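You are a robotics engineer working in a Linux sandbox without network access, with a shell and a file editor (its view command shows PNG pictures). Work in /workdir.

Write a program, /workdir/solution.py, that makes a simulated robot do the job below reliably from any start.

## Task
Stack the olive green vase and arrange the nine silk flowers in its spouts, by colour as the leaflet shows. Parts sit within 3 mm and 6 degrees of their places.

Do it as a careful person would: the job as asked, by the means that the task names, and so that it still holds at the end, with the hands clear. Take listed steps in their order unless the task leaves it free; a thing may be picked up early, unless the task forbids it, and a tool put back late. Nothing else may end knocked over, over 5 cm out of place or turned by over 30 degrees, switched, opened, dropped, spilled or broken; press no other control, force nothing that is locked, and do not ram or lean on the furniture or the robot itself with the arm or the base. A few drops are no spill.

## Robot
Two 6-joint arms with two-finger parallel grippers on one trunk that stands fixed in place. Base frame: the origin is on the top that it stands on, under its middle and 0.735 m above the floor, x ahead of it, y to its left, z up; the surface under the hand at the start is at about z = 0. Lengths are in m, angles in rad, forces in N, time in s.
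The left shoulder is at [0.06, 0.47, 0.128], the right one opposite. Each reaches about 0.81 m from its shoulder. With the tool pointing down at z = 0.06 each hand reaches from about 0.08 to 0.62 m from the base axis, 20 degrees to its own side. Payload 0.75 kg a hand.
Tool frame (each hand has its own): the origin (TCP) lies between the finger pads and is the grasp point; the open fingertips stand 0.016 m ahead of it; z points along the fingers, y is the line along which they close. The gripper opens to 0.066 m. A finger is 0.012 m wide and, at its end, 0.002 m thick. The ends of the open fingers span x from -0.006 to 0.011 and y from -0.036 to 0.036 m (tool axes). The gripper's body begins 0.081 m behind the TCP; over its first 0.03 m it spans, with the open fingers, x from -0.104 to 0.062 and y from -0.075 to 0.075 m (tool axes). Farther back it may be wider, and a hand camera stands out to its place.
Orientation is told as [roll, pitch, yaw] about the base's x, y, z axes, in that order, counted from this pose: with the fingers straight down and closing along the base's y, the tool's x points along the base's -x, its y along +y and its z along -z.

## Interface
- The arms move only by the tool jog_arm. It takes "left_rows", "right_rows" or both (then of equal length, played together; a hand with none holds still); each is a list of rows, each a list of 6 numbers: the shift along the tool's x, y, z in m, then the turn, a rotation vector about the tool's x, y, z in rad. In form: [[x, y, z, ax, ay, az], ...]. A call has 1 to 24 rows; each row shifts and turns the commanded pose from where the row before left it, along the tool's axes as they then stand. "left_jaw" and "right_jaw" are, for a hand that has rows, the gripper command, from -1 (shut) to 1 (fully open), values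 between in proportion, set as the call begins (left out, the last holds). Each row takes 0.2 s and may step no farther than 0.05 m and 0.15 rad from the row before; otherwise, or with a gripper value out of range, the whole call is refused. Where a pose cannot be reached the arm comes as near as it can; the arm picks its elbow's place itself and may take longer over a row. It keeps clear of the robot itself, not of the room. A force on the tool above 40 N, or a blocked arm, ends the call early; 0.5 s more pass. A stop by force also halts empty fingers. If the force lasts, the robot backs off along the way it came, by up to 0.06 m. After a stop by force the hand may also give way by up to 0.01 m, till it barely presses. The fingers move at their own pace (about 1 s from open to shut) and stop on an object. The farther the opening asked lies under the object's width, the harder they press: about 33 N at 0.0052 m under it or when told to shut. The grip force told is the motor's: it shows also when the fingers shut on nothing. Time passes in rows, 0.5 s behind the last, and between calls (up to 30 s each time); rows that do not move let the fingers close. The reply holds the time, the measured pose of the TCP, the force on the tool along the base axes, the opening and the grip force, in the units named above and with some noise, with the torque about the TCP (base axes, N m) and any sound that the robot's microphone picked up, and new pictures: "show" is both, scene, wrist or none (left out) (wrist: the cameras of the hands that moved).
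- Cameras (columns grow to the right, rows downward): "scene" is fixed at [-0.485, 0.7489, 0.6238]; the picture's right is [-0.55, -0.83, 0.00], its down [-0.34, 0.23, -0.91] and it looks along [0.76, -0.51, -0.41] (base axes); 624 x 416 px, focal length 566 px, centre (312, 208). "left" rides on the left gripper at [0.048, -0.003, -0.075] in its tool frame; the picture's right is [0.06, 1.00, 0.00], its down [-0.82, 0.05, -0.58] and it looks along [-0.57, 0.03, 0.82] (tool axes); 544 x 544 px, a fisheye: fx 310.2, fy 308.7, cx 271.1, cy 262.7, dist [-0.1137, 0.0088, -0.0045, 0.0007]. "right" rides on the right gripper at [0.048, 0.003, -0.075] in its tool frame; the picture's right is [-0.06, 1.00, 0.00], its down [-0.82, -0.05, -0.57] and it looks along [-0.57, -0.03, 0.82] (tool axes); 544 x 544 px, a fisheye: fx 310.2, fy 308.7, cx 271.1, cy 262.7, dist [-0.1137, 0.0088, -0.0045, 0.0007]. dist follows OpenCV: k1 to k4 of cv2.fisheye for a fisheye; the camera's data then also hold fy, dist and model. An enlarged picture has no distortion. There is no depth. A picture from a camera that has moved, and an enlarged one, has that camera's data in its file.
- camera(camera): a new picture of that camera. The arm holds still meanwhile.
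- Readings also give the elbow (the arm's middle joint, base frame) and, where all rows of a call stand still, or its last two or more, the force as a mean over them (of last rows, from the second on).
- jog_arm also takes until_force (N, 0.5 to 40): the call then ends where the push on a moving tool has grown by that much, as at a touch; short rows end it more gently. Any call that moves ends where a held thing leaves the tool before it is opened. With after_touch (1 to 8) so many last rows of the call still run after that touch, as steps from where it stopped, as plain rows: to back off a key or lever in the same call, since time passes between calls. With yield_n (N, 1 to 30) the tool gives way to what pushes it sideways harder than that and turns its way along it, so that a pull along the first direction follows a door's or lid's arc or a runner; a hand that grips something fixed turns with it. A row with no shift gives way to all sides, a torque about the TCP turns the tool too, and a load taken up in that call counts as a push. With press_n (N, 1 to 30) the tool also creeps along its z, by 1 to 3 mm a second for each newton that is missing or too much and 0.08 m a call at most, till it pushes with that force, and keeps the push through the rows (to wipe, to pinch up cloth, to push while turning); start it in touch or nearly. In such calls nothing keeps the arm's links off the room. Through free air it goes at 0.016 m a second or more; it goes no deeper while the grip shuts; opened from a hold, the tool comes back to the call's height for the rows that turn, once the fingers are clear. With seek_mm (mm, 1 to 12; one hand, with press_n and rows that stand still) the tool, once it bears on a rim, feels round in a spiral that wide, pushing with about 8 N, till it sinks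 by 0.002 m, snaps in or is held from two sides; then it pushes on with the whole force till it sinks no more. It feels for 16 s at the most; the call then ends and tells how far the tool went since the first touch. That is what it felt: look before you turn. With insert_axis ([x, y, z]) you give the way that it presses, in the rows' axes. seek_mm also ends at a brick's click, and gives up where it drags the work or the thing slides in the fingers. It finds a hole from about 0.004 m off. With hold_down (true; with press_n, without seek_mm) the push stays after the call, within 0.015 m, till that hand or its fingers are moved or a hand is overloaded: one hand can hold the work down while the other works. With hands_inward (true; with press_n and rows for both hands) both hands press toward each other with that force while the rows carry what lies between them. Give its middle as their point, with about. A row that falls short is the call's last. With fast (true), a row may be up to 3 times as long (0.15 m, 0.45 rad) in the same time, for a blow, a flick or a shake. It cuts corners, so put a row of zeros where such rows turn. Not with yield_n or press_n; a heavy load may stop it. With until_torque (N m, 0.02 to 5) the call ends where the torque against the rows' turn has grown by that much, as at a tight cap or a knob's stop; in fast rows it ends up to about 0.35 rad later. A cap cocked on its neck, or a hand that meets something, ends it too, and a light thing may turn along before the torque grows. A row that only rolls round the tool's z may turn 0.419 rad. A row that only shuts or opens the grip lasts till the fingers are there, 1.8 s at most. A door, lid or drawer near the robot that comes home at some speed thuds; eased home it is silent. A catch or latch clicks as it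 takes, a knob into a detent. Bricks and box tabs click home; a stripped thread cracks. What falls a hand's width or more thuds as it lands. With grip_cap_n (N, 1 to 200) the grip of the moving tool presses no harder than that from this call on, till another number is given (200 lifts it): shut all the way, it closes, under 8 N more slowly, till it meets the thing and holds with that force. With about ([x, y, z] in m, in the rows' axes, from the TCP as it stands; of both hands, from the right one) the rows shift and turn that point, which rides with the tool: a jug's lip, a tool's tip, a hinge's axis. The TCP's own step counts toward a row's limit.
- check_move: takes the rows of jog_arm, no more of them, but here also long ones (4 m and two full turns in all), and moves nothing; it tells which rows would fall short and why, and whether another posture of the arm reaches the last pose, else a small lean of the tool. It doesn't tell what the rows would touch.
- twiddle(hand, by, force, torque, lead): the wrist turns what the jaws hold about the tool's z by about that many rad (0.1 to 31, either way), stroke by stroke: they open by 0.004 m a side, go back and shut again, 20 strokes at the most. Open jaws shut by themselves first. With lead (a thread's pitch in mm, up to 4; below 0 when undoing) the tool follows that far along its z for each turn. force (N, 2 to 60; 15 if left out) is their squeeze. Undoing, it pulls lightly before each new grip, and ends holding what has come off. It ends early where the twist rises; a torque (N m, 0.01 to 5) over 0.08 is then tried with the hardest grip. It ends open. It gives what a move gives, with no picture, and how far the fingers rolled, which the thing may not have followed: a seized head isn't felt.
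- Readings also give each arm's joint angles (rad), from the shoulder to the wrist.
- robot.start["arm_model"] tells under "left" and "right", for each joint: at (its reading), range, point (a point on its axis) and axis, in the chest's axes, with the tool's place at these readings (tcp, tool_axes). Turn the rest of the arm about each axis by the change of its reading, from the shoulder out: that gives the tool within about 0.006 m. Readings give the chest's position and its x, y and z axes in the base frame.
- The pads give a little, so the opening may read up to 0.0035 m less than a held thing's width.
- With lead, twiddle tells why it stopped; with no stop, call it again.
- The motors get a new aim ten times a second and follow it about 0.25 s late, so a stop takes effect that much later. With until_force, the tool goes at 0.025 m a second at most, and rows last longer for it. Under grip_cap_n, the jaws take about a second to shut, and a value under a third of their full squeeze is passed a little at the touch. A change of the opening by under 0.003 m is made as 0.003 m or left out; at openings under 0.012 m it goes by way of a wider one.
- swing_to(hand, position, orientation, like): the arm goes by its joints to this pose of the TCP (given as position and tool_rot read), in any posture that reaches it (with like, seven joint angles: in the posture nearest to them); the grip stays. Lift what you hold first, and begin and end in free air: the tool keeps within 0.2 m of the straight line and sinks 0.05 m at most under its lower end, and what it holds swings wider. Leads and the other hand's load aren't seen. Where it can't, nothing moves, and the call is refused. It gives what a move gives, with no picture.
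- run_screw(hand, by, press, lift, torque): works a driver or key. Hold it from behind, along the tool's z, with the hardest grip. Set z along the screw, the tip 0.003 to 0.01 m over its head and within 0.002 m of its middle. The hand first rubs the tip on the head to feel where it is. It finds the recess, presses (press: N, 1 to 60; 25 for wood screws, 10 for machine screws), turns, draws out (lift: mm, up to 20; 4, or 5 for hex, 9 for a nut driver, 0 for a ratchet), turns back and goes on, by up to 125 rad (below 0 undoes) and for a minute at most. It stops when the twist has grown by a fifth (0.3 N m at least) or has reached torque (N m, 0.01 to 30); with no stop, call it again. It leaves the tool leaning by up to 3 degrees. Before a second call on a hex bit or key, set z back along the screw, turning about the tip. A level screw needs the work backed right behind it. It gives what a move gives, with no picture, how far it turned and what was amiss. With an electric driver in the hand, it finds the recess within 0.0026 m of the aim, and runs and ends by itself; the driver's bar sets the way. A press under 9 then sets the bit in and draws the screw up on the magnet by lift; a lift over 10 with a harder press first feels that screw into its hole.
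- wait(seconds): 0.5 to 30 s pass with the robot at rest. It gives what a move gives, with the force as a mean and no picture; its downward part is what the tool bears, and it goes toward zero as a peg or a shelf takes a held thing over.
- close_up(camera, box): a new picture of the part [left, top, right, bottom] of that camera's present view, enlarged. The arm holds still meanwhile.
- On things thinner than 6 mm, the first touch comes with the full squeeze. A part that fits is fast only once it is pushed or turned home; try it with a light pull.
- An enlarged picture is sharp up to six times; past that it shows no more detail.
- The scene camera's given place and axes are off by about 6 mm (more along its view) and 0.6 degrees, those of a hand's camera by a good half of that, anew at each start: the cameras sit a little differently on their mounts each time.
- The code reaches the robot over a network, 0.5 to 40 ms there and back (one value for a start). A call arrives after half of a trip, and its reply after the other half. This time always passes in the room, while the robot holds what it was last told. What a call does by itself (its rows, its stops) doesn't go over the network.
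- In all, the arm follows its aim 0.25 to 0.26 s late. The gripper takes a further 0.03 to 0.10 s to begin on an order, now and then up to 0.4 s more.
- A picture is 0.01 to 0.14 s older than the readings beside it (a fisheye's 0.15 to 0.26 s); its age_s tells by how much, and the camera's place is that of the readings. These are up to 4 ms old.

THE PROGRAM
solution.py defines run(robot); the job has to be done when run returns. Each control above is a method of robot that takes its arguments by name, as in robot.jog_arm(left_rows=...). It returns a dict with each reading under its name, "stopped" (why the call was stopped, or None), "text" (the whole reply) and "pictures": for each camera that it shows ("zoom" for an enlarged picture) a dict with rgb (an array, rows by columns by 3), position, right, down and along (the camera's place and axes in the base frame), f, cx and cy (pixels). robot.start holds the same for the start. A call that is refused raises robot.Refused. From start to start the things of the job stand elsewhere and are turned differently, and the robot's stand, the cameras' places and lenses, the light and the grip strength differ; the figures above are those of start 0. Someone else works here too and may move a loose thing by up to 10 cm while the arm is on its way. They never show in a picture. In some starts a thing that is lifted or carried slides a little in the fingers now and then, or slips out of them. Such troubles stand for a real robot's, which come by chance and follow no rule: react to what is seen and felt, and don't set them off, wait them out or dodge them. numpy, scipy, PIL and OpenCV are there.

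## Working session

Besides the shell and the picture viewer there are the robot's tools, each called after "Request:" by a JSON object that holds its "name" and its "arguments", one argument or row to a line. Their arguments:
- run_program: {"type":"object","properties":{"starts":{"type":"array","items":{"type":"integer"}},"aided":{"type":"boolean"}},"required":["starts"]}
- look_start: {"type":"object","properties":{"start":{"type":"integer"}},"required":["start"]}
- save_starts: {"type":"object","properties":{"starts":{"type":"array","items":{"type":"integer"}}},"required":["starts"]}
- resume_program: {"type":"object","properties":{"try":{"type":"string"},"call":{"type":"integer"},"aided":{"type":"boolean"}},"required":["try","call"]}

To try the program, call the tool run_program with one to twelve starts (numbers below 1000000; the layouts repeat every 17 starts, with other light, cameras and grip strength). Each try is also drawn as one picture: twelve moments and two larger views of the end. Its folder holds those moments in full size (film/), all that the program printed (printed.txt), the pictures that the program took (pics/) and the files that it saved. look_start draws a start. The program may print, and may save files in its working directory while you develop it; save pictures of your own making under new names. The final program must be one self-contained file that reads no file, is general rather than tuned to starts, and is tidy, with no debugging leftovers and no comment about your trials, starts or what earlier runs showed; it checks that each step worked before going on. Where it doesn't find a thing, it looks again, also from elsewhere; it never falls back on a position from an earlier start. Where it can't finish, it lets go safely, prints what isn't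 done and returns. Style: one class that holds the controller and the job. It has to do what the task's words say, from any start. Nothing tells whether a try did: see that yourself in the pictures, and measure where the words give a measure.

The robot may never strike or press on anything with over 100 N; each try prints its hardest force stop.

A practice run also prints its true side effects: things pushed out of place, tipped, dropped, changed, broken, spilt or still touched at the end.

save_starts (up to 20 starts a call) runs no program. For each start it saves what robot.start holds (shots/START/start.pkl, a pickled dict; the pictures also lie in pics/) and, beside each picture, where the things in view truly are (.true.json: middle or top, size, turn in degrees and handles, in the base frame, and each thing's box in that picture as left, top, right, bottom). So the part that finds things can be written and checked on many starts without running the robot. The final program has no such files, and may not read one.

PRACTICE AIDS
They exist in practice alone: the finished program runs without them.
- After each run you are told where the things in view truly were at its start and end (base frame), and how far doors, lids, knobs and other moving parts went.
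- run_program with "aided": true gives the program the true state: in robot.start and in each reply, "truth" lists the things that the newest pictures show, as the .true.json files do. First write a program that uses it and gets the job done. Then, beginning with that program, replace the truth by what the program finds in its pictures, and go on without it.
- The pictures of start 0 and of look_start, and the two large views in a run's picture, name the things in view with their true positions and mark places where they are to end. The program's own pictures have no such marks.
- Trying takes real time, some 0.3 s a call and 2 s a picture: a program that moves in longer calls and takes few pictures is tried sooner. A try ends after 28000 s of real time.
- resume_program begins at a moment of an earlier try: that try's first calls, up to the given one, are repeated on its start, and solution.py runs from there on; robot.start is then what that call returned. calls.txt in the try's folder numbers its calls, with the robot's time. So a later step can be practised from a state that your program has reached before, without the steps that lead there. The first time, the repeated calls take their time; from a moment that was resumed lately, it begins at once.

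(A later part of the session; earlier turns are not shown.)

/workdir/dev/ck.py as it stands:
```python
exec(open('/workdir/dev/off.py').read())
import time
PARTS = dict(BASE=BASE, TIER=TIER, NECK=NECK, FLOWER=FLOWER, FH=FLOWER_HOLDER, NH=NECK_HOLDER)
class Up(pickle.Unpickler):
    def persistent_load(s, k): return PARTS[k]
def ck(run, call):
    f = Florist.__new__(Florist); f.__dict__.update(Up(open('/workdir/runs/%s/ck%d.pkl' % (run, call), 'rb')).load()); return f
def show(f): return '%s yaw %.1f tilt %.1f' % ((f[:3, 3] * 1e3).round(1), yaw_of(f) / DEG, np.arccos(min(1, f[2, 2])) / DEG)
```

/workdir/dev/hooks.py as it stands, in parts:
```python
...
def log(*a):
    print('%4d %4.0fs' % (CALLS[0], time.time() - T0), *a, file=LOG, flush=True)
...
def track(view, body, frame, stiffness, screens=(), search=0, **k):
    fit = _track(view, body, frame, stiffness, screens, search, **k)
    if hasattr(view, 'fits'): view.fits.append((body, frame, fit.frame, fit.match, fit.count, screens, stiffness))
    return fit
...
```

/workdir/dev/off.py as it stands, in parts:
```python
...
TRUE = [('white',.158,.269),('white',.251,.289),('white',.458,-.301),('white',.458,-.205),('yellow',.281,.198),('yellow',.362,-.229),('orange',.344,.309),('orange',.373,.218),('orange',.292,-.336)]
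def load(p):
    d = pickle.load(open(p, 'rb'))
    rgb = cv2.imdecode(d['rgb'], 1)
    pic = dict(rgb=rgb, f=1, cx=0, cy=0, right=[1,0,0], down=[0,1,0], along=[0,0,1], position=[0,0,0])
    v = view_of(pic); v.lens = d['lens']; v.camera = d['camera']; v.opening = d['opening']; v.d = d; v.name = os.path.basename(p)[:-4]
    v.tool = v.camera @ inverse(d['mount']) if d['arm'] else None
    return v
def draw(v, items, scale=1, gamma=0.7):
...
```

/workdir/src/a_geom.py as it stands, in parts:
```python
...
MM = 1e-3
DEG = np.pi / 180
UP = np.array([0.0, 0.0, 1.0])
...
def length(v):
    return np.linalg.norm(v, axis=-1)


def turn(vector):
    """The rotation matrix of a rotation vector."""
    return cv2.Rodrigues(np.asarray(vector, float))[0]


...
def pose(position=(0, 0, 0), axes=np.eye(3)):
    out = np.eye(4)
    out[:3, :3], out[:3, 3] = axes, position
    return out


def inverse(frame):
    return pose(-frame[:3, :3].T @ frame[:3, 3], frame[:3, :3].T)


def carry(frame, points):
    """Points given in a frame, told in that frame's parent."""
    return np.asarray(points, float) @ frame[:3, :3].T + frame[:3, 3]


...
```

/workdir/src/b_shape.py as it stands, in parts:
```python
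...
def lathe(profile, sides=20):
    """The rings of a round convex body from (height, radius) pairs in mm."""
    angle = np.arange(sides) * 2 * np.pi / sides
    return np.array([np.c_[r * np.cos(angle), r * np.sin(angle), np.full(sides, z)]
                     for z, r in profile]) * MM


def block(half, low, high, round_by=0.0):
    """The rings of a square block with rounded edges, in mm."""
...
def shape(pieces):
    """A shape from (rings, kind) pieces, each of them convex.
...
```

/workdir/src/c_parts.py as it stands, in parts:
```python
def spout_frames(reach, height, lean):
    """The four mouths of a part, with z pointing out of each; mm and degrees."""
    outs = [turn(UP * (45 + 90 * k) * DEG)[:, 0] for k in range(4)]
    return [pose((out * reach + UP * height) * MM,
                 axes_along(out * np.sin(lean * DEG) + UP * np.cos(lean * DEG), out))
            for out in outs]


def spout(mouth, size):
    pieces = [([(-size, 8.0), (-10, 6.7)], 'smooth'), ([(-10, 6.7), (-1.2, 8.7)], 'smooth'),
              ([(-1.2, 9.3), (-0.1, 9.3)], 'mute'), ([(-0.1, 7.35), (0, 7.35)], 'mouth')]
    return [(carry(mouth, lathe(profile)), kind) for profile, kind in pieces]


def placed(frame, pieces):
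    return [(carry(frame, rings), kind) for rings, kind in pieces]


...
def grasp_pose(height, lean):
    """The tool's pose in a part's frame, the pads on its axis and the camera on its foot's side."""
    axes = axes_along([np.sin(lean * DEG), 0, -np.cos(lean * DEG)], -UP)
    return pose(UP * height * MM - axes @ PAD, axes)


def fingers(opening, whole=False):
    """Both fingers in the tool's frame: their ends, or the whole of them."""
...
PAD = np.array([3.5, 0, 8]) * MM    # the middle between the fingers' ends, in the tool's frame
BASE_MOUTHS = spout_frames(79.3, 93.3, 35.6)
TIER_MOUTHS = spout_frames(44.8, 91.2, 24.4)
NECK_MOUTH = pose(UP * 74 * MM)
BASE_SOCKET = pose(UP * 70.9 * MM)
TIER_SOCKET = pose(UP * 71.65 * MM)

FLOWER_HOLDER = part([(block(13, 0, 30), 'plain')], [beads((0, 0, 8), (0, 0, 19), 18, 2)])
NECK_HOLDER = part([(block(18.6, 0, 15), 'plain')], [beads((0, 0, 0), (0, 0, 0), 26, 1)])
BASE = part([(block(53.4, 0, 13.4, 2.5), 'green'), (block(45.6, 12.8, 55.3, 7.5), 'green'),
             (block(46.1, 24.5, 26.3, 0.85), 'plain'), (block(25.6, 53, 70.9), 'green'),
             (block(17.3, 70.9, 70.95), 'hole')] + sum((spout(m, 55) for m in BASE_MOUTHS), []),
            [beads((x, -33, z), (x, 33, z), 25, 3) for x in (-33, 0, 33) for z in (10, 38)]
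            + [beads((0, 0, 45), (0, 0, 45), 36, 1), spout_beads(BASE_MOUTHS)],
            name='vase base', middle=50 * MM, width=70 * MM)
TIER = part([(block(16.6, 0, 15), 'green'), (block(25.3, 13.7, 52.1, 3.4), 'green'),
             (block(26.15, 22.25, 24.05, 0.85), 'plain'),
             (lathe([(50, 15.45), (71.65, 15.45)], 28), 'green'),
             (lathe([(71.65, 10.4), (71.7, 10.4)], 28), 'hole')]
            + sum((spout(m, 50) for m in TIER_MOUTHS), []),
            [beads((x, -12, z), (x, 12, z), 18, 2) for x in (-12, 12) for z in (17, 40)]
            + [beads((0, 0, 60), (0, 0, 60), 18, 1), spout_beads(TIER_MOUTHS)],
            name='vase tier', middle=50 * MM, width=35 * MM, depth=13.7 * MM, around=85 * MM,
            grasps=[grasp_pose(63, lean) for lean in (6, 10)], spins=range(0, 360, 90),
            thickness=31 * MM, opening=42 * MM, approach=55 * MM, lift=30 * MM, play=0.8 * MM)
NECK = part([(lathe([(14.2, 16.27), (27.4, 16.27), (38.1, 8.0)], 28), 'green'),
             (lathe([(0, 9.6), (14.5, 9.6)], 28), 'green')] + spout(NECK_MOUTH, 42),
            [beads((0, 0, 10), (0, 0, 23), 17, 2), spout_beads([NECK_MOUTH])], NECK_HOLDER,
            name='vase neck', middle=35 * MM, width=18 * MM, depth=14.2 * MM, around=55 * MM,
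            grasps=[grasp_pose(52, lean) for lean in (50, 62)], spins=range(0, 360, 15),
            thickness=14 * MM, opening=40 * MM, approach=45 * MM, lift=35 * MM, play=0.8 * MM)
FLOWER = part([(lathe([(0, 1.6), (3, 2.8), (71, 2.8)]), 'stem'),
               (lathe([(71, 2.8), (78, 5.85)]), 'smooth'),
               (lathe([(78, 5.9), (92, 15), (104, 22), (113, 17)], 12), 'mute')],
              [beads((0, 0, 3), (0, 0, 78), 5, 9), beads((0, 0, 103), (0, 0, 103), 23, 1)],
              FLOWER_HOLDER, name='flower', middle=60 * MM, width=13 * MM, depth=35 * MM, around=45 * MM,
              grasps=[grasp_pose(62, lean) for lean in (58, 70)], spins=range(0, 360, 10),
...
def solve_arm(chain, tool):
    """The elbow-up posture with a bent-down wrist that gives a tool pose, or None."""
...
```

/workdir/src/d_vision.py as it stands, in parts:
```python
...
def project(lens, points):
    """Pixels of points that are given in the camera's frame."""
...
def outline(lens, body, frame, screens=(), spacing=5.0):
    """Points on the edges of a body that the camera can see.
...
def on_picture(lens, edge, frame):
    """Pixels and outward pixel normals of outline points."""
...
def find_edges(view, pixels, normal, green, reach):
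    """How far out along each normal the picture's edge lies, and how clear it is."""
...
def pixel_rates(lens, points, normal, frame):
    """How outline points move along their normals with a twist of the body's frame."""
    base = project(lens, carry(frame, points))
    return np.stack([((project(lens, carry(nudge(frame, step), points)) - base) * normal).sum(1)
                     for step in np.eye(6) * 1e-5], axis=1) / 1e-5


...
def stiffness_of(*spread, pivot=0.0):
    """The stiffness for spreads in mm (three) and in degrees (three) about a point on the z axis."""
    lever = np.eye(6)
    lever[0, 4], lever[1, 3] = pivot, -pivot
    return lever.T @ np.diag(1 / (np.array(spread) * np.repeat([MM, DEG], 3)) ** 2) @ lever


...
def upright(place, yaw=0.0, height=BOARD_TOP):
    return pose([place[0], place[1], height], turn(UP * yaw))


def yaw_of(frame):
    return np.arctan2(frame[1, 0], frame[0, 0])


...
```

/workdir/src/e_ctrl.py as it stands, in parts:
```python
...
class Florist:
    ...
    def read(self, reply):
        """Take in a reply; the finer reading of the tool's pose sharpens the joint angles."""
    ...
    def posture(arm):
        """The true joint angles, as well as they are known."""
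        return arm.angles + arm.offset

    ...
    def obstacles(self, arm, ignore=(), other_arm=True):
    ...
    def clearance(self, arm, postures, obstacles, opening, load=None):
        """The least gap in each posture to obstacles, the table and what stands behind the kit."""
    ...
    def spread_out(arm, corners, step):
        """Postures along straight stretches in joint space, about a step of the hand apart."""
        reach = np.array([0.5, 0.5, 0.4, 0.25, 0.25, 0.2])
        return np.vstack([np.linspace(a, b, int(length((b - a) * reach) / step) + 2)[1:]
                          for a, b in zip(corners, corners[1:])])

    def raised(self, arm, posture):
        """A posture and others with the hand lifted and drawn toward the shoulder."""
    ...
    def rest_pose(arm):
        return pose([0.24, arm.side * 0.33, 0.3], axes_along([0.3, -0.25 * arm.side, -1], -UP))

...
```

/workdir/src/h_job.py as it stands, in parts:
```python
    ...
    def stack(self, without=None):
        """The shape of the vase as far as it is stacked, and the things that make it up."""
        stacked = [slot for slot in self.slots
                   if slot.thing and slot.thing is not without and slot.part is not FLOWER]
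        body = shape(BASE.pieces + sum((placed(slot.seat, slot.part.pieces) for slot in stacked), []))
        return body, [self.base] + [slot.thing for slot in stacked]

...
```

```bash
cd /workdir && cat > dev/bundle.py <<'EOF'
exec(open('/workdir/dev/off.py').read())
def sp(F, P, L, t=''):
    pieces = [([(-L, P['r_root' + t]), (-P['flare'], P['r_tube'])], 'smooth'), ([(-P['flare'], P['r_tube']), (-1.2, P['r_flare'])], 'smooth'),
              ([(-1.2, 9.3), (-0.1, 9.3)], 'mute'), ([(-0.1, P['r_in']), (0, P['r_in'])], 'mouth')]
    return [(carry(F, lathe(p)), k) for p, k in pieces]
def base_p(P):
    return [(block(P['pl'], 0, P['plh'], P['plr']), 'green'), (block(P['b'], P['b0'], P['bh'], P['br']), 'green'), (block(P['bb'], P['bz'] - .9, P['bz'] + .9, .85), 'plain'),
            (block(P['c'], 53, P['ch']), 'green'), (block(P['s'], P['ch'], P['ch'] + .05), 'hole')] + sum((sp(m, P, 55) for m in spout_frames(P['sr'], P['sz'], P['st'])), [])
def tier_p(P):
    return [(block(P['tpl'], 0, 15), 'green'), (block(P['tb'], P['tb0'], P['tbh'], P['tbr']), 'green'), (block(P['tbb'], P['tbz'] - .9, P['tbz'] + .9, .85), 'plain'),
            (lathe([(50, P['tc']), (P['tch'], P['tc'])], 28), 'green'), (lathe([(P['tch'], P['ts']), (P['tch'] + .05, P['ts'])], 28), 'hole')] + sum((sp(m, P, 50, 't') for m in spout_frames(P['tsr'], P['tsz'], P['tst'])), [])
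def neck_p(P):
    return [(lathe([(P['nz0'], P['nrb']), (P['nz1'], P['nrb']), (P['nz2'], P['nr2'])], 28), 'green'), (lathe([(0, P['npeg']), (14.5, P['npeg'])], 28), 'green')] + sp(pose(UP * P['nsz'] * MM), P, 42, 'n')
def model(P, kind, r):
    if kind == 'base': return shape(base_p(P))
    if kind == 'tier': return shape(tier_p(P))
    if kind == 'neck': return shape(neck_p(P) + [(block(P['nh'], 0, P['nhh']), 'plain')])
    if kind == 'neckonly': return shape(neck_p(P))
    T = pose(np.array([P['x' + r], P['y' + r], P['ch'] - P['tb0']]) * MM, turn(UP * P['a' + r] * DEG))
    p = base_p(P) + placed(T, tier_p(P))
    if kind == 'all': p += placed(T @ pose(np.array([P['u' + r], P['v' + r], P['tch'] - P['nz0']]) * MM), neck_p(P))
    return shape(p)
P = dict(pl=53.4, plh=13.4, plr=2.5, b=45.6, b0=12.8, bh=55.3, br=7.5, bb=46.1, bz=25.4, c=25.6, ch=70.9, s=17.3, sr=79.3, sz=93.3, st=35.6,
         tpl=16.6, tb=25.3, tb0=13.7, tbh=52.1, tbr=3.4, tbb=26.15, tbz=23.15, tc=15.45, tch=71.65, ts=10.4, tsr=44.8, tsz=91.2, tst=24.4,
         nz0=14.2, nrb=16.27, nz1=27.4, nz2=38.1, nr2=8, npeg=9.6, nsz=74, nh=18.6, nhh=15, r_root=8, r_roott=8, r_rootn=8, r_tube=6.7, flare=10, r_flare=8.7, r_in=7.35)
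def facts(P):
    c, s, ct, s_t = np.cos(P['st'] * DEG), np.sin(P['st'] * DEG), np.cos(P['tst'] * DEG), np.sin(P['tst'] * DEG)
    half = lambda r, cc: r * 0.7071 + 9.3 * np.sqrt(0.5 * cc * cc + 0.5)
    return np.array([2 * half(P['sr'], c) - 129, P['sz'] + 9.3 * s - 98.7, 2 * half(P['tsr'], ct) - 81, P['tsz'] + 9.3 * s_t - 95, P['nsz'] - 74, P['ch'] - P['tb0'] - 57.9, P['ch'] - P['tb0'] + P['tch'] - P['nz0'] - 114.1])
def items_of(runs):
    items = []
    nb, nt, nn = (len(x.shape.points) for x in (BASE, TIER, NECK))
    kinds = {nb: 'base', nt: 'tier', len(NECK.standing.points): 'neck', nb + nt: 'two', nb + nt + nn: 'all'}
    for r in runs:
        for p in sorted(glob.glob('runs/%s/v/*.pkl' % r)):
            d = pickle.load(open(p, 'rb'))
            if not d['fits']: continue
            n0 = d['fits'][0][0]
            f = max((x for x in d['fits'] if x[0] == n0), key=lambda x: x[3])
            if n0 not in kinds or f[3] < 0.65 or f[4] < 150 or d['lens'].dist is not None: continue
            if kinds[n0] == 'base' and d['opening'] < 0.06: continue
            v = load(p); scr = [(fingers(v.opening, True), inverse(d['mount']))]
            other = [x for x in d['fits'] if x[0] != n0]
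            if other:
                o = max(other, key=lambda x: x[3]); body = next((q.shape for q in (TIER, NECK, FLOWER) if len(q.shape.points) == o[0]), None)
                if body: scr.append((body, o[2]))
            items.append(dict(view=v, frame=f[2], start=f[2], kind=kinds[n0], run=r, screens=scr))
    return items
if __name__ == '__main__':
    runs = sys.argv[1:]
    items = items_of(runs); print(len(items), {k: sum(i['kind'] == k for i in items) for k in ('base', 'tier', 'neck', 'two', 'all')})
    for r in runs:
        for k in 'xyauv': P[k + r] = 0.0
    keys = list(P); P0 = dict(P); st = stiffness_of(8, 8, 8, 2, 2, 3)
    for it in range(7):
        H = np.zeros((len(keys),) * 2); g = np.zeros(len(keys)); cache = {}; ms = []; rs = []; ins = []
        for I in items:
            key = (I['kind'], I['run'] if I['kind'] in ('two', 'all') else '')
            if key not in cache:
                b = model(P, *key); cache[key] = b, [(model({**P, k: P[k] + 0.01}, *key).points - b.points) if (len(k) < 9 or k[1:] == key[1]) else None for k in keys]
            body, dv = cache[key]; v = I['view']
            fit = track(v, body, I['frame'], st, I['screens'], reaches=(3, 2.5)); I['frame'] = F = fit.frame; ms.append(fit.match)
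            e = outline(v.lens, body, F, I['screens']); px, n = on_picture(v.lens, e, F); gap, cl = find_edges(v, px, n, e.green, 3)
            A = np.c_[pixel_rates(v.lens, e.points, n, F), e.green]; a, b = body.edges[e.edge].T
            B = np.stack([np.zeros(len(px)) if d is None or not d.any() else ((project(v.lens, carry(F, e.points + (d[a] * (1 - e.share[:, None]) + d[b] * e.share[:, None]))) - px) * n).sum(1) / 0.01 for d in dv], 1)
            w = cl / (1 + (gap / 1.3) ** 2) ** 2; S = np.linalg.inv(A.T @ (A * w[:, None]) + block_diag(st, 100)); C = A.T @ (B * w[:, None])
            H += B.T @ (B * w[:, None]) - C.T @ S @ C; g += B.T @ (w * gap) - C.T @ S @ (A.T @ (w * gap)); rs.append(np.sqrt((w * gap ** 2).sum() / w.sum())); ins.append((S @ (A.T @ (w * gap)))[6])
        J = np.array([(facts({**P, k: P[k] + 0.01}) - facts(P)) / 0.01 for k in keys]).T; wf = 300
        x = np.array([P[k] - P0[k] for k in keys]); reg = np.array([30 if len(k) > 8 else 5 for k in keys])
        d = np.linalg.solve(H + wf * J.T @ J + np.diag(reg), g - wf * J.T @ facts(P) - reg * x)
        for k, s in zip(keys, d): P[k] += 1.3 * s
        print(it, 'match %.3f rms %.3f inset %.2f' % (np.mean(ms), np.mean(rs), np.mean(ins)), 'facts', facts(P), flush=True)
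    print({k: (round(float(v), 2), round(float(v - P0[k]), 2)) for k, v in P.items()})
    for kind in ('base', 'tier', 'neck', 'two', 'all'):
        print(kind, 'distance change mm', np.percentile([length(I['frame'][:3, 3]) - length(I['start'][:3, 3]) for I in items if I['kind'] == kind], [10, 50, 90]) * 1e3)
    pickle.dump(P, open('/tmp/P.pkl', 'wb'))
EOF
time python3 dev/bundle.py 022_start20 022_start23 022_start22 022_start21 021_start3
```

```text
206 {'base': 44, 'tier': 20, 'neck': 16, 'two': 33, 'all': 93}
0 match 0.802 rms 0.560 inset -0.04 facts [ 0.1  0.1  0.  -0.4  0.1 -0.2  0.1]
1 match 0.817 rms 0.550 inset -0.05 facts [ 0.2  0.2  0.  -0.3  0.  -0.3  0. ]
2 match 0.823 rms 0.545 inset -0.05 facts [ 0.3  0.2 -0.  -0.3 -0.  -0.3 -0. ]
3 match 0.828 rms 0.543 inset -0.05 facts [ 0.3  0.2 -0.  -0.3 -0.  -0.3 -0.1]
4 match 0.830 rms 0.540 inset -0.05 facts [ 0.3  0.2 -0.1 -0.3 -0.1 -0.3 -0.1]
5 match 0.832 rms 0.539 inset -0.05 facts [ 0.3  0.2 -0.1 -0.3 -0.1 -0.3 -0.1]
6 match 0.832 rms 0.539 inset -0.06 facts [ 0.3  0.2 -0.1 -0.3 -0.1 -0.3 -0.1]
{'pl': (53.84, 0.44), 'plh': (13.93, 0.53), 'plr': (3.22, 0.72), 'b': (44.94, -0.66), 'b0': (13.84, 1.04), 'bh': (55.25, -0.05), 'br': (5.11, -2.39), 'bb': (46.09, -0.01), 'bz': (25.65, 0.25), 'c': (25.57, -0.03), 'ch': (71.66, 0.76), 's': (17.25, -0.05), 'sr': (79.49, 0.19), 'sz': (93.47, 0.17), 'st': (35.99, 0.39), 'tpl': (16.6, 0.0), 'tb': (25.46, 0.16), 'tb0': (14.04, 0.34), 'tbh': (51.66, -0.44), 'tbr': (3.26, -0.14), 'tbb': (25.96, -0.19), 'tbz': (23.29, 0.14), 'tc': (15.52, 0.07), 'tch': (71.52, -0.13), 'ts': (10.37, -0.03), 'tsr': (44.64, -0.16), 'tsz': (90.89, -0.31), 'tst': (24.34, -0.06), 'nz0': (15.13, 0.93), 'nrb': (16.27, -0.0), 'nz1': (27.81, 0.41), 'nz2': (38.61, 0.51), 'nr2': (7.55, -0.45), 'npeg':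 (9.6, 0.0), 'nsz': (73.94, -0.06), 'nh': (18.68, 0.08), 'nhh': (15.42, 0.42), 'r_root': (8.01, 0.01), 'r_roott': (8.06, 0.06), 'r_rootn': (7.8, -0.2), 'r_tube': (6.78, 0.08), 'flare': (9.96, -0.04), 'r_flare': (8.58, -0.12), 'r_in': (7.34, -0.01), 'x022_start20': (-0.01, -0.01), 'y022_start20': (-0.06, -0.06), 'a022_start20': (-0.37, -0.37), 'u022_start20': (0.06, 0.06), 'v022_start20': (0.03, 0.03), 'x022_start23': (-0.02, -0.02), 'y022_start23': (0.11, 0.11), 'a022_start23': (-0.6, -0.6), 'u022_start23': (-0.07, -0.07), 'v022_start23': (0.32, 0.32), 'x022_start22': (0.23, 0.23), 'y022_start22': (-0.07, -0.07), 'a022_start22': (-0.03, -0.03), 'u022_start22': (0.0, 0.0), 'v022_start22': (0.0, 0.0), 'x022_start21': (0.19, 0.19), 'y022_start21': (0.13, 0.13), 'a022_start21': (-0.05, -0.05), 'u022_start21': (0.0, 0.0), 'v022_start21': (0.0, 0.0), 'x021_start3': (-0.5, -0.5), 'y021_start3': (0.34, 0.34), 'a021_start3': (0.49, 0.49), 'u021_start3': (0.3, 0.3), 'v021_start3': (0.61, 0.61)}
base distance change mm [0.6 1.2 1.8]
tier distance change mm [-1.1 -0.4 -0.3]
neck distance change mm [-0.3  1.1  1.3]
two distance change mm [-0.5  0.2  0.4]
all distance change mm [-0.7  0.2  1.3]
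real	2m24.388s
user	4m7.712s
sys	0m4.210s
```

```bash
cd /workdir && sed -n '/CHOSE 4/,/CHECK /p' runs/022_start23/log.txt | cut -c1-250;  sed -n '/CHOSE 4/,/CHECK /p' runs/022_start20/log.txt | cut -c1-250; grep -h LOCATE runs/022_start20/log.txt | cut -c1-100 | awk 'NR%3==0'
```

```text
 136  194s CHOSE 4 left orange slot [  0.    0.  153.7] thing [337.4 309.6  10. ]
 140  202s   LOCATE [333.8 306.3   4.5] yaw 13.0 tilt 0.8 0.98/162 0.96/162
 143  204s   LOCATE [333.7 306.4   4. ] yaw 12.3 tilt 1.1 0.93/213
 148  208s   LOCATE [333.4 306.1   4.9] yaw 12.5 tilt 1.2 0.97/215
 156  215s   LOAD pad [ 0.2 -0.   0.6] lean 57.4 side -0.3 0.79/126 o4.8
 160  228s   LOAD pad [0.1 0.1 0.3] lean 57.8 side -0.3 0.77/91 o4.8
 160  228s   SIGHT [ 1.3  2.  64.8] yaw -109.3 tilt 1.2 pad [0.1 0.1 0.3] lean 57.8 side -0.3 0.88/91 0.77/91 gold [252, -24, 289] z[231, 347] y-99 t2 | vase [252, -28, 59] z[10, 109] y-78 t0
 164  233s   SIGHT [-0.7 -1.3 39.2] yaw -110.3 tilt 0.1 pad [0.2 0.1 0.4] lean 57.9 side -0.3 0.89/242 1.00/87 gold [252, -25, 264] z[206, 321] y-99 t1 | vase [252, -28, 59] z[10, 109] y-78 t0
 167  236s   SIGHT [ 0.2 -0.5 29. ] yaw -110.4 tilt 0.2 pad [0.2 0.1 0.3] lean 57.9 side -0.3 0.82/286 1.00/76 gold [253, -24, 254] z[196, 311] y-99 t1 | vase [252, -28, 59] z[10, 109] y-78 t0
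 172  242s   SIGHT [-0.2 -0.6  0.5] yaw -109.4 tilt 0.2 pad [0.1 0.1 0.3] lean 58.0 side -0.4 0.72/450 1.00/37 gold [253, -24, 225] z[167, 282] y-99 t1 | vase [252, -28, 59] z[10, 109] y-78 t0
 177  247s   CHECK [-0.3  0.1 -0.1] yaw 0.0 tilt 1.3 0.77/446 0.81/42 0.77/48 0.69/52 gold [253, -24, 221] z[162, 280] y-98 t4 | vase [252, -28, 59] z[10, 109] y-78 t0
 154  211s CHOSE 4 left orange slot [  0.    0.  153.7] thing [334.3 306.8  10. ]
 158  219s   LOCATE [335.5 307.    6.1] yaw 13.4 tilt 0.9 0.95/166 0.95/194
 161  221s   LOCATE [335.3 306.9   6.6] yaw 11.9 tilt 1.0 0.93/211
 165  224s   LOCATE [334.9 306.6   6.4] yaw 12.0 tilt 1.1 0.96/215
 174  233s   LOAD pad [-0.2 -0.1  0.7] lean 58.7 side -0.1 0.78/129 o5.0
 178  245s   LOAD pad [-0.2  0.   0.5] lean 58.8 side -0.1 0.79/95 o5.0
 178  245s   SIGHT [ 3.9  2.8 67.4] yaw -49.9 tilt 1.0 pad [-0.2  0.   0.5] lean 58.8 side -0.1 0.81/91 0.79/95 gold [253, -25, 290] z[232, 347] y-37 t1 | vase [252, -28, 59] z[10, 109] y-78 t0
 182  250s   SIGHT [-0.6  0.  38.5] yaw -50.5 tilt 0.3 pad [0.  0.  0.6] lean 59.0 side -0.1 0.65/243 0.98/85 gold [251, -28, 261] z[203, 319] y-37 t1 | vase [252, -28, 59] z[10, 109] y-78 t0
 185  253s   SIGHT [ 0.5  0.4 28. ] yaw -49.9 tilt 0.2 pad [-0.1  0.   0.6] lean 59.0 side -0.2 0.71/287 0.99/72 gold [251, -28, 250] z[193, 308] y-36 t1 | vase [252, -28, 59] z[10, 109] y-78 t0
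 190  258s   SIGHT [ 0.8  0.1 -0.2] yaw -49.7 tilt 0.3 pad [-0.1  0.   0.5] lean 59.0 side -0.2 0.69/402 0.94/36 gold [251, -27, 222] z[165, 280] y-36 t1 | vase [252, -28, 59] z[10, 109] y-78 t0
 195  263s   CHECK [ 0.1  0.1 -1.1] yaw -0.1 tilt 0.8 0.79/554 0.97/39 0.76/46 0.81/48 gold [253, -29, 221] z[163, 279] y-36 t3 | vase [252, -28, 59] z[10, 109] y-78 t0
  63   98s   LOCATE [175.4 138.2   8. ] yaw 12.2 tilt 0.5 0.84/360
 109  152s   LOCATE [ 242.1 -204.7   10.2] yaw 12.2 tilt 0.7 0.78/289
 165  224s   LOCATE [334.9 306.6   6.4] yaw 12.0 tilt 1.1 0.96/215
 208  279s   LOCATE [ 448.9 -297.6    5.2] yaw 12.3 tilt 0.5 0.89/218
 249  333s   LOCATE [241.4 288.5   6.5] yaw 11.5 tilt 1.1 0.90/248
 288  388s   LOCATE [148.  270.2   6.8] yaw 11.6 tilt 1.0 0.88/249
 329  458s   LOCATE [ 448.  -199.8    5.5] yaw 12.4 tilt 0.7 0.94/251
 375  543s   LOCATE [363.4 215.9   5.9] yaw 12.1 tilt 0.7 0.90/251
 419  608s   LOCATE [271.1 196.2   6.3] yaw 11.4 tilt 0.5 0.95/252
 460  663s   LOCATE [ 350.4 -226.2    6.6] yaw 12.5 tilt 0.7 0.84/247
 498  707s   LOCATE [ 283.2 -334.3    7.5] yaw 12.3 tilt 0.6 0.89/255
```

```bash
cd /workdir && cat > dev/bundle2.py <<'EOF'
exec(open('/workdir/dev/off.py').read())
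XY = [(x, y) for _, x, y in TRUE]
def model(P):
    p = []
    for x, y in XY: p += placed(upright((x, y), 12 * DEG), [(block(P['h'], P['z0'], P['hh']), 'plain')])
    p += placed(upright((.254, -.206), 12 * DEG), [(block(P['nh'], 0, P['nhh']), 'plain')])
    return shape(p)
P = dict(h=13, hh=30, z0=0, nh=18.68, nhh=15.4)
items = []; n = len(FLOWER.standing.points)
for r in sys.argv[1:]:
    for line in open('runs/%s/log.txt' % r):
        if 'LOCATE' not in line: continue
        v = load('runs/%s/v/%04d.pkl' % (r, int(line.split()[0]))); f = max(v.d['fits'], key=lambda x: x[3])
        if f[0] != n: continue
        W = v.camera @ f[2]; xy = min(XY, key=lambda p: length(np.array(p) - W[:2, 3]))
        T = upright(xy, 12 * DEG + np.round((yaw_of(W) - 12 * DEG) / (np.pi / 2)) * np.pi / 2)
        items.append(dict(view=v, T=T, frame=f[2], start=f[2], screens=[(fingers(v.opening, True), inverse(v.d['mount'])), (FLOWER.shape, f[2])]))
keys = ['h', 'hh', 'nh', 'nhh']; st = stiffness_of(8, 8, 8, 2, 2, 3); np.set_printoptions(precision=2)
for it in range(8):
    H = np.zeros((len(keys),) * 2); g = np.zeros(len(keys)); ms = []
    b0 = model(P); d0 = [model({**P, k: P[k] + 0.01}).points - b0.points for k in keys]
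    for I in items:
        import copy
        body = copy.copy(b0); into = inverse(I['T'])
        body.points = carry(into, b0.points); body.normals = b0.normals @ into[:3, :3].T; body.offsets = b0.offsets + body.normals @ into[:3, 3]; body.balls = np.c_[carry(into, b0.balls[:, :3]), b0.balls[:, 3]]
        dv = [d @ into[:3, :3].T for d in d0]; v = I['view']
        fit = track(v, body, I['frame'], st, I['screens'], reaches=(9, 6, 4, 3) if it < 3 else (4, 3)); I['frame'] = F = fit.frame; ms.append(fit.match); I['body'] = body
        e = outline(v.lens, body, F, I['screens']); px, nn = on_picture(v.lens, e, F); gap, cl = find_edges(v, px, nn, e.green, 4)
        A = pixel_rates(v.lens, e.points, nn, F); a, b = body.edges[e.edge].T
        B = np.stack([((project(v.lens, carry(F, e.points + (d[a] * (1 - e.share[:, None]) + d[b] * e.share[:, None]))) - px) * nn).sum(1) / 0.01 for d in dv], 1)
        w = cl / (1 + (gap / 2) ** 2) ** 2; S = np.linalg.inv(A.T @ (A * w[:, None]) + st); C = A.T @ (B * w[:, None])
        H += B.T @ (B * w[:, None]) - C.T @ S @ C; g += B.T @ (w * gap) - C.T @ S @ (A.T @ (w * gap))
    d = np.linalg.solve(H + np.eye(len(keys)), g)
    for k, s in zip(keys, d): P[k] += 1.3 * s
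    print(it, len(items), 'match %.3f' % np.mean(ms), {k: round(float(x), 2) for k, x in P.items()}, flush=True)
print('distance change', np.array([length(I['frame'][:3, 3]) - length(I['start'][:3, 3]) for I in items]) * 1e3)
print('z', np.array([(I['view'].camera @ I['frame'])[2, 3] for I in items]) * 1e3)
cv2.imwrite('/tmp/m.png', np.hstack([draw(I['view'], [(I['body'], I['frame'], I['screens'])]) for I in (items[0], items[26])]))
EOF
time python3 dev/bundle2.py 022_start20 022_start23
```

```text
0 50 match 0.832 {'h': 12.89, 'hh': 29.95, 'z0': 0.0, 'nh': 18.87, 'nhh': 15.88}
1 50 match 0.853 {'h': 12.84, 'hh': 29.95, 'z0': 0.0, 'nh': 18.86, 'nhh': 15.95}
2 50 match 0.855 {'h': 12.83, 'hh': 29.95, 'z0': 0.0, 'nh': 18.86, 'nhh': 15.97}
3 50 match 0.857 {'h': 12.83, 'hh': 29.95, 'z0': 0.0, 'nh': 18.86, 'nhh': 15.97}
4 50 match 0.856 {'h': 12.83, 'hh': 29.94, 'z0': 0.0, 'nh': 18.86, 'nhh': 15.96}
5 50 match 0.857 {'h': 12.83, 'hh': 29.94, 'z0': 0.0, 'nh': 18.86, 'nhh': 15.96}
6 50 match 0.857 {'h': 12.83, 'hh': 29.94, 'z0': 0.0, 'nh': 18.86, 'nhh': 15.96}
7 50 match 0.857 {'h': 12.83, 'hh': 29.94, 'z0': 0.0, 'nh': 18.86, 'nhh': 15.97}
distance change [-1.49 -2.08 -1.73 -2.09 -2.19 -1.53 -1.16 -1.26 -1.14 -1.79 -2.01 -1.58 -1.64 -1.52 -1.25 -3.05 -2.09 -1.59 -1.35 -1.34 -1.11 -1.53 -1.61 -1.34  0.29 -1.7  -1.3  -1.25 -1.77 -1.76 -2.13 -1.88 -1.46
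 -1.18 -1.09 -1.02 -1.03 -1.62 -1.83 -4.63 -1.65 -1.08 -1.06 -2.86 -1.62 -1.59 -1.14 -1.32 -1.07 -1.12]
z [6.84 7.39 6.98 5.97 6.18 6.03 6.91 7.1  6.96 7.62 7.81 7.3  6.32 6.37 6.11 7.02 6.24 6.46 6.46 6.66 6.75 6.95 6.62 7.15 7.4  8.01 8.03 4.95 4.75 5.5  7.08 6.5  6.48 4.91 5.16 5.51 5.62 6.   6.45
 8.88 7.14 6.84 6.98 4.79 4.68 4.56 6.6  6.72 6.62 6.96]
real	0m16.100s
user	0m15.908s
sys	0m0.259s
```

```bash
cd /workdir && python3 - <<'EOF'
p='src/c_parts.py'; s=open(p).read()
rep=[("spout_frames(79.3, 93.3, 35.6)","spout_frames(79.5, 93.5, 36.0)"),("spout_frames(44.8, 91.2, 24.4)","spout_frames(44.65, 90.9, 24.3)"),
("BASE_SOCKET = pose(UP * 70.9 * MM)","BASE_SOCKET = pose(UP * 71.7 * MM)"),("TIER_SOCKET = pose(UP * 71.65 * MM)","TIER_SOCKET = pose(UP * 71.5 * MM)"),
("block(13, 0, 30)","block(12.8, 0, 30)"),("block(18.6, 0, 15)","block(18.85, 0, 16)"),
("block(53.4, 0, 13.4, 2.5)","block(53.85, 0, 14, 3.2)"),("block(45.6, 12.8, 55.3, 7.5)","block(44.95, 13.8, 55.25, 5)"),
("block(46.1, 24.5, 26.3, 0.85)","block(46.1, 24.75, 26.55, 0.85)"),("block(25.6, 53, 70.9)","block(25.55, 53, 71.7)"),("block(17.3, 70.9, 70.95)","block(17.25, 71.7, 71.75)"),
("block(25.3, 13.7, 52.1, 3.4)","block(25.45, 14, 51.65, 3.25)"),("block(26.15, 22.25, 24.05, 0.85)","block(25.95, 22.4, 24.2, 0.85)"),
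("[(50, 15.45), (71.65, 15.45)]","[(50, 15.5), (71.5, 15.5)]"),("[(71.65, 10.4), (71.7, 10.4)]","[(71.5, 10.4), (71.55, 10.4)]"),("depth=13.7 * MM","depth=14 * MM"),
("[(14.2, 16.27), (27.4, 16.27), (38.1, 8.0)]","[(15.1, 16.27), (27.8, 16.27), (38.6, 7.6)]"),("[(0, 9.6), (14.5, 9.6)]","[(0, 9.6), (15.3, 9.6)]"),("depth=14.2 * MM","depth=15.1 * MM"),
("grasps=[grasp_pose(52, lean) for lean in (50, 62)]","grasps=[grasp_pose(58, lean) for lean in (8, 14)]"),
("[(0, 1.6), (3, 2.8), (71, 2.8)]","[(0, 1.6), (3, 2.88), (70, 2.88)]"),("[(71, 2.8), (78, 5.85)]","[(70, 2.88), (77, 5.8)]"),("[(78, 5.9), (92, 15)","[(77, 5.9), (92, 15)"),
]
for a,b in rep:
    assert a in s, a
    s=s.replace(a,b)
open(p,'w').write(s)
p='src/b_shape.py'; s=open(p).read()
a="([(-size, 8.0), (-10, 6.7)], 'smooth'), ([(-10, 6.7), (-1.2, 8.7)], 'smooth')"
assert a in s
s=s.replace(a,"([(-size, 8.0), (-10, 6.8)], 'smooth'), ([(-10, 6.8), (-1.2, 8.6)], 'smooth')")
open(p,'w').write(s)
EOF
cat > dev/p7.py <<'EOF'
exec(open('/workdir/dev/ck.py').read())
f = ck('022_start23', 422); arm = f.arms[0]
start = f.posture(arm); goal = solve_arm(arm.chain, f.rest_pose(arm)); ob = f.obstacles(arm)
print(start / DEG, goal / DEG, f.clearance(arm, [start, goal], ob, arm.opening) * 1e3)
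for r in f.raised(arm, start):
    print(r / DEG, f.clearance(arm, f.spread_out(arm, [start, r, goal], 0.012), ob, arm.opening) * 1e3)
EOF
python3 dev/p7.py
```

```text
[  30.    26.9  119.8  101.1   83.2 -134. ] [ 37.  -37.  111.    1.   84.8  -2.8] [21.2 67.8]
[  30.    26.9  119.8  101.1   83.2 -134. ] [21.2 17.1 13.6 10.8  8.7  7.2  6.6  6.9  8.   9.9 12.3 14.7 17.4 20.4 23.6 26.9 29.9 33.2 36.5 40.  43.5 47.1 50.8 54.4 57.1 58.8 60.5 62.4 64.3 66.3 67.8 67.8 67.8 67.8 67.8 67.8 67.8 67.8 67.8
 67.8 67.8 67.8 67.8 67.8 67.8 67.8 67.8 67.8 67.8 67.8 67.8 67.8 67.8 67.8 67.8 67.8 67.8 67.8 67.8 67.8 67.8 67.8 67.8 67.8 67.8 67.8 67.8 67.8 67.8 67.8 67.8 67.8]
[  30.1   16.2  118.7   99.5   81.1 -122.3] [ 14.1   7.2   0.8  -4.9  -9.1 -10.7  -9.1  -4.8   0.9   2.1   4.2   7.   10.3  14.   18.   22.   26.1  30.2  34.4  38.6  42.8  47.   51.2  55.3  59.   60.7  62.6  64.5  66.4  67.8  67.8  67.8  67.8
  67.8  67.8  67.8  67.8  67.8  67.8  67.8  67.8  67.8  67.8  67.8  67.8  67.8  67.8  67.8  67.8  67.8  67.8  67.8  67.8  67.8  67.8  67.8  67.8  67.8  67.8  67.8  67.8  67.8  67.8  67.8  67.8  67.8
  67.8  67.8  67.8  67.8  67.8  67.8  67.8]
[  30.1    7.7  114.4   97.3   79.2 -109.5] [13.9  6.9  0.4 -5.2 -9.  -9.9 -7.3 -2.4  4.  11.  18.5 26.2 32.8 34.4 36.9 38.5 39.6 41.2 40.8 40.7 41.2 42.2 43.7 45.7 48.  50.7 53.7 56.8 60.3 63.8 66.8 67.8 67.8 67.8 67.8 67.8 67.8 67.8 67.8
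 67.8 67.8 67.8 67.8 67.8 67.8 67.8 67.8 67.8 67.8 67.8 67.8 67.8 67.8 67.8 67.8 67.8 67.8 67.8 67.8 67.8 67.8 67.8 67.8 67.8 67.8 67.8 67.8 67.8 67.8 67.8 67.8 67.8 67.8 67.8 67.8]
[  18.6   22.6  121.9   91.5   89.4 -131.2] [22.2 23.1 22.3 22.3 20.4 17.  13.8 10.7  7.7  4.9  5.2  5.6  6.1  6.8  7.5  8.3  9.2 10.2 11.2 12.4 13.7 15.1 16.5 18.1 19.7 21.4 23.2 25.1 27.1 29.2 31.4 33.6 35.9 38.3 40.8 43.4 46.1 48.8 51.6
 54.5 57.4 60.4 63.5 66.7 67.8 67.8 67.8 67.8 67.8 67.8 67.8 67.8 67.8 67.8 67.8 67.8 67.8 67.8 67.8 67.8 67.8 67.8 67.8 67.8 67.8 67.8 67.8 67.8 67.8 67.8 67.8 67.8 67.8 67.8 67.8 67.8 67.8 67.8]
[  20.3   11.   119.2   92.3   87.8 -116.9] [16.3 12.5 10.2  9.6 10.7 13.4 17.2 19.7 17.8 16.1 14.5 13.1 11.9 10.8  9.8 11.3 12.9 14.6 16.4 18.2 20.1 22.  24.1 26.2 28.4 30.6 33.  35.4 37.8 40.4 43.  45.6 48.3 51.1 54.  56.9 59.9 62.9 66.
 67.8 67.8 67.8 67.8 67.8 67.8 67.8 67.8 67.8 67.8 67.8 67.8 67.8 67.8 67.8 67.8 67.8 67.8 67.8 67.8 67.8 67.8 67.8 67.8 67.8 67.8 67.8 67.8 67.8 67.8 67.8 67.8 67.8 67.8 67.8 67.8]
[ 26.   -6.  116.4  93.5  81.8 -97.3] [14.   7.3  1.3 -3.3 -5.7 -5.3 -2.2  2.8  8.9 15.6 22.8 30.1 35.2 35.9 36.7 37.6 38.7 40.  41.4 42.9 44.6 46.4 48.4 50.5 52.7 55.1 57.7 59.9 62.2 64.5 66.8 67.8 67.8 67.8 67.8 67.8 67.8 67.8 67.8
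 67.8 67.8 67.8 67.8 67.8 67.8 67.8 67.8 67.8 67.8 67.8 67.8 67.8 67.8 67.8 67.8 67.8 67.8 67.8 67.8 67.8 67.8 67.8 67.8 67.8 67.8 67.8 67.8 67.8 67.8 67.8 67.8 67.8 67.8 67.8 67.8 67.8 67.8]Traceback (most recent call last):
  File "<stdin>", line 19, in <module>
AssertionError
```

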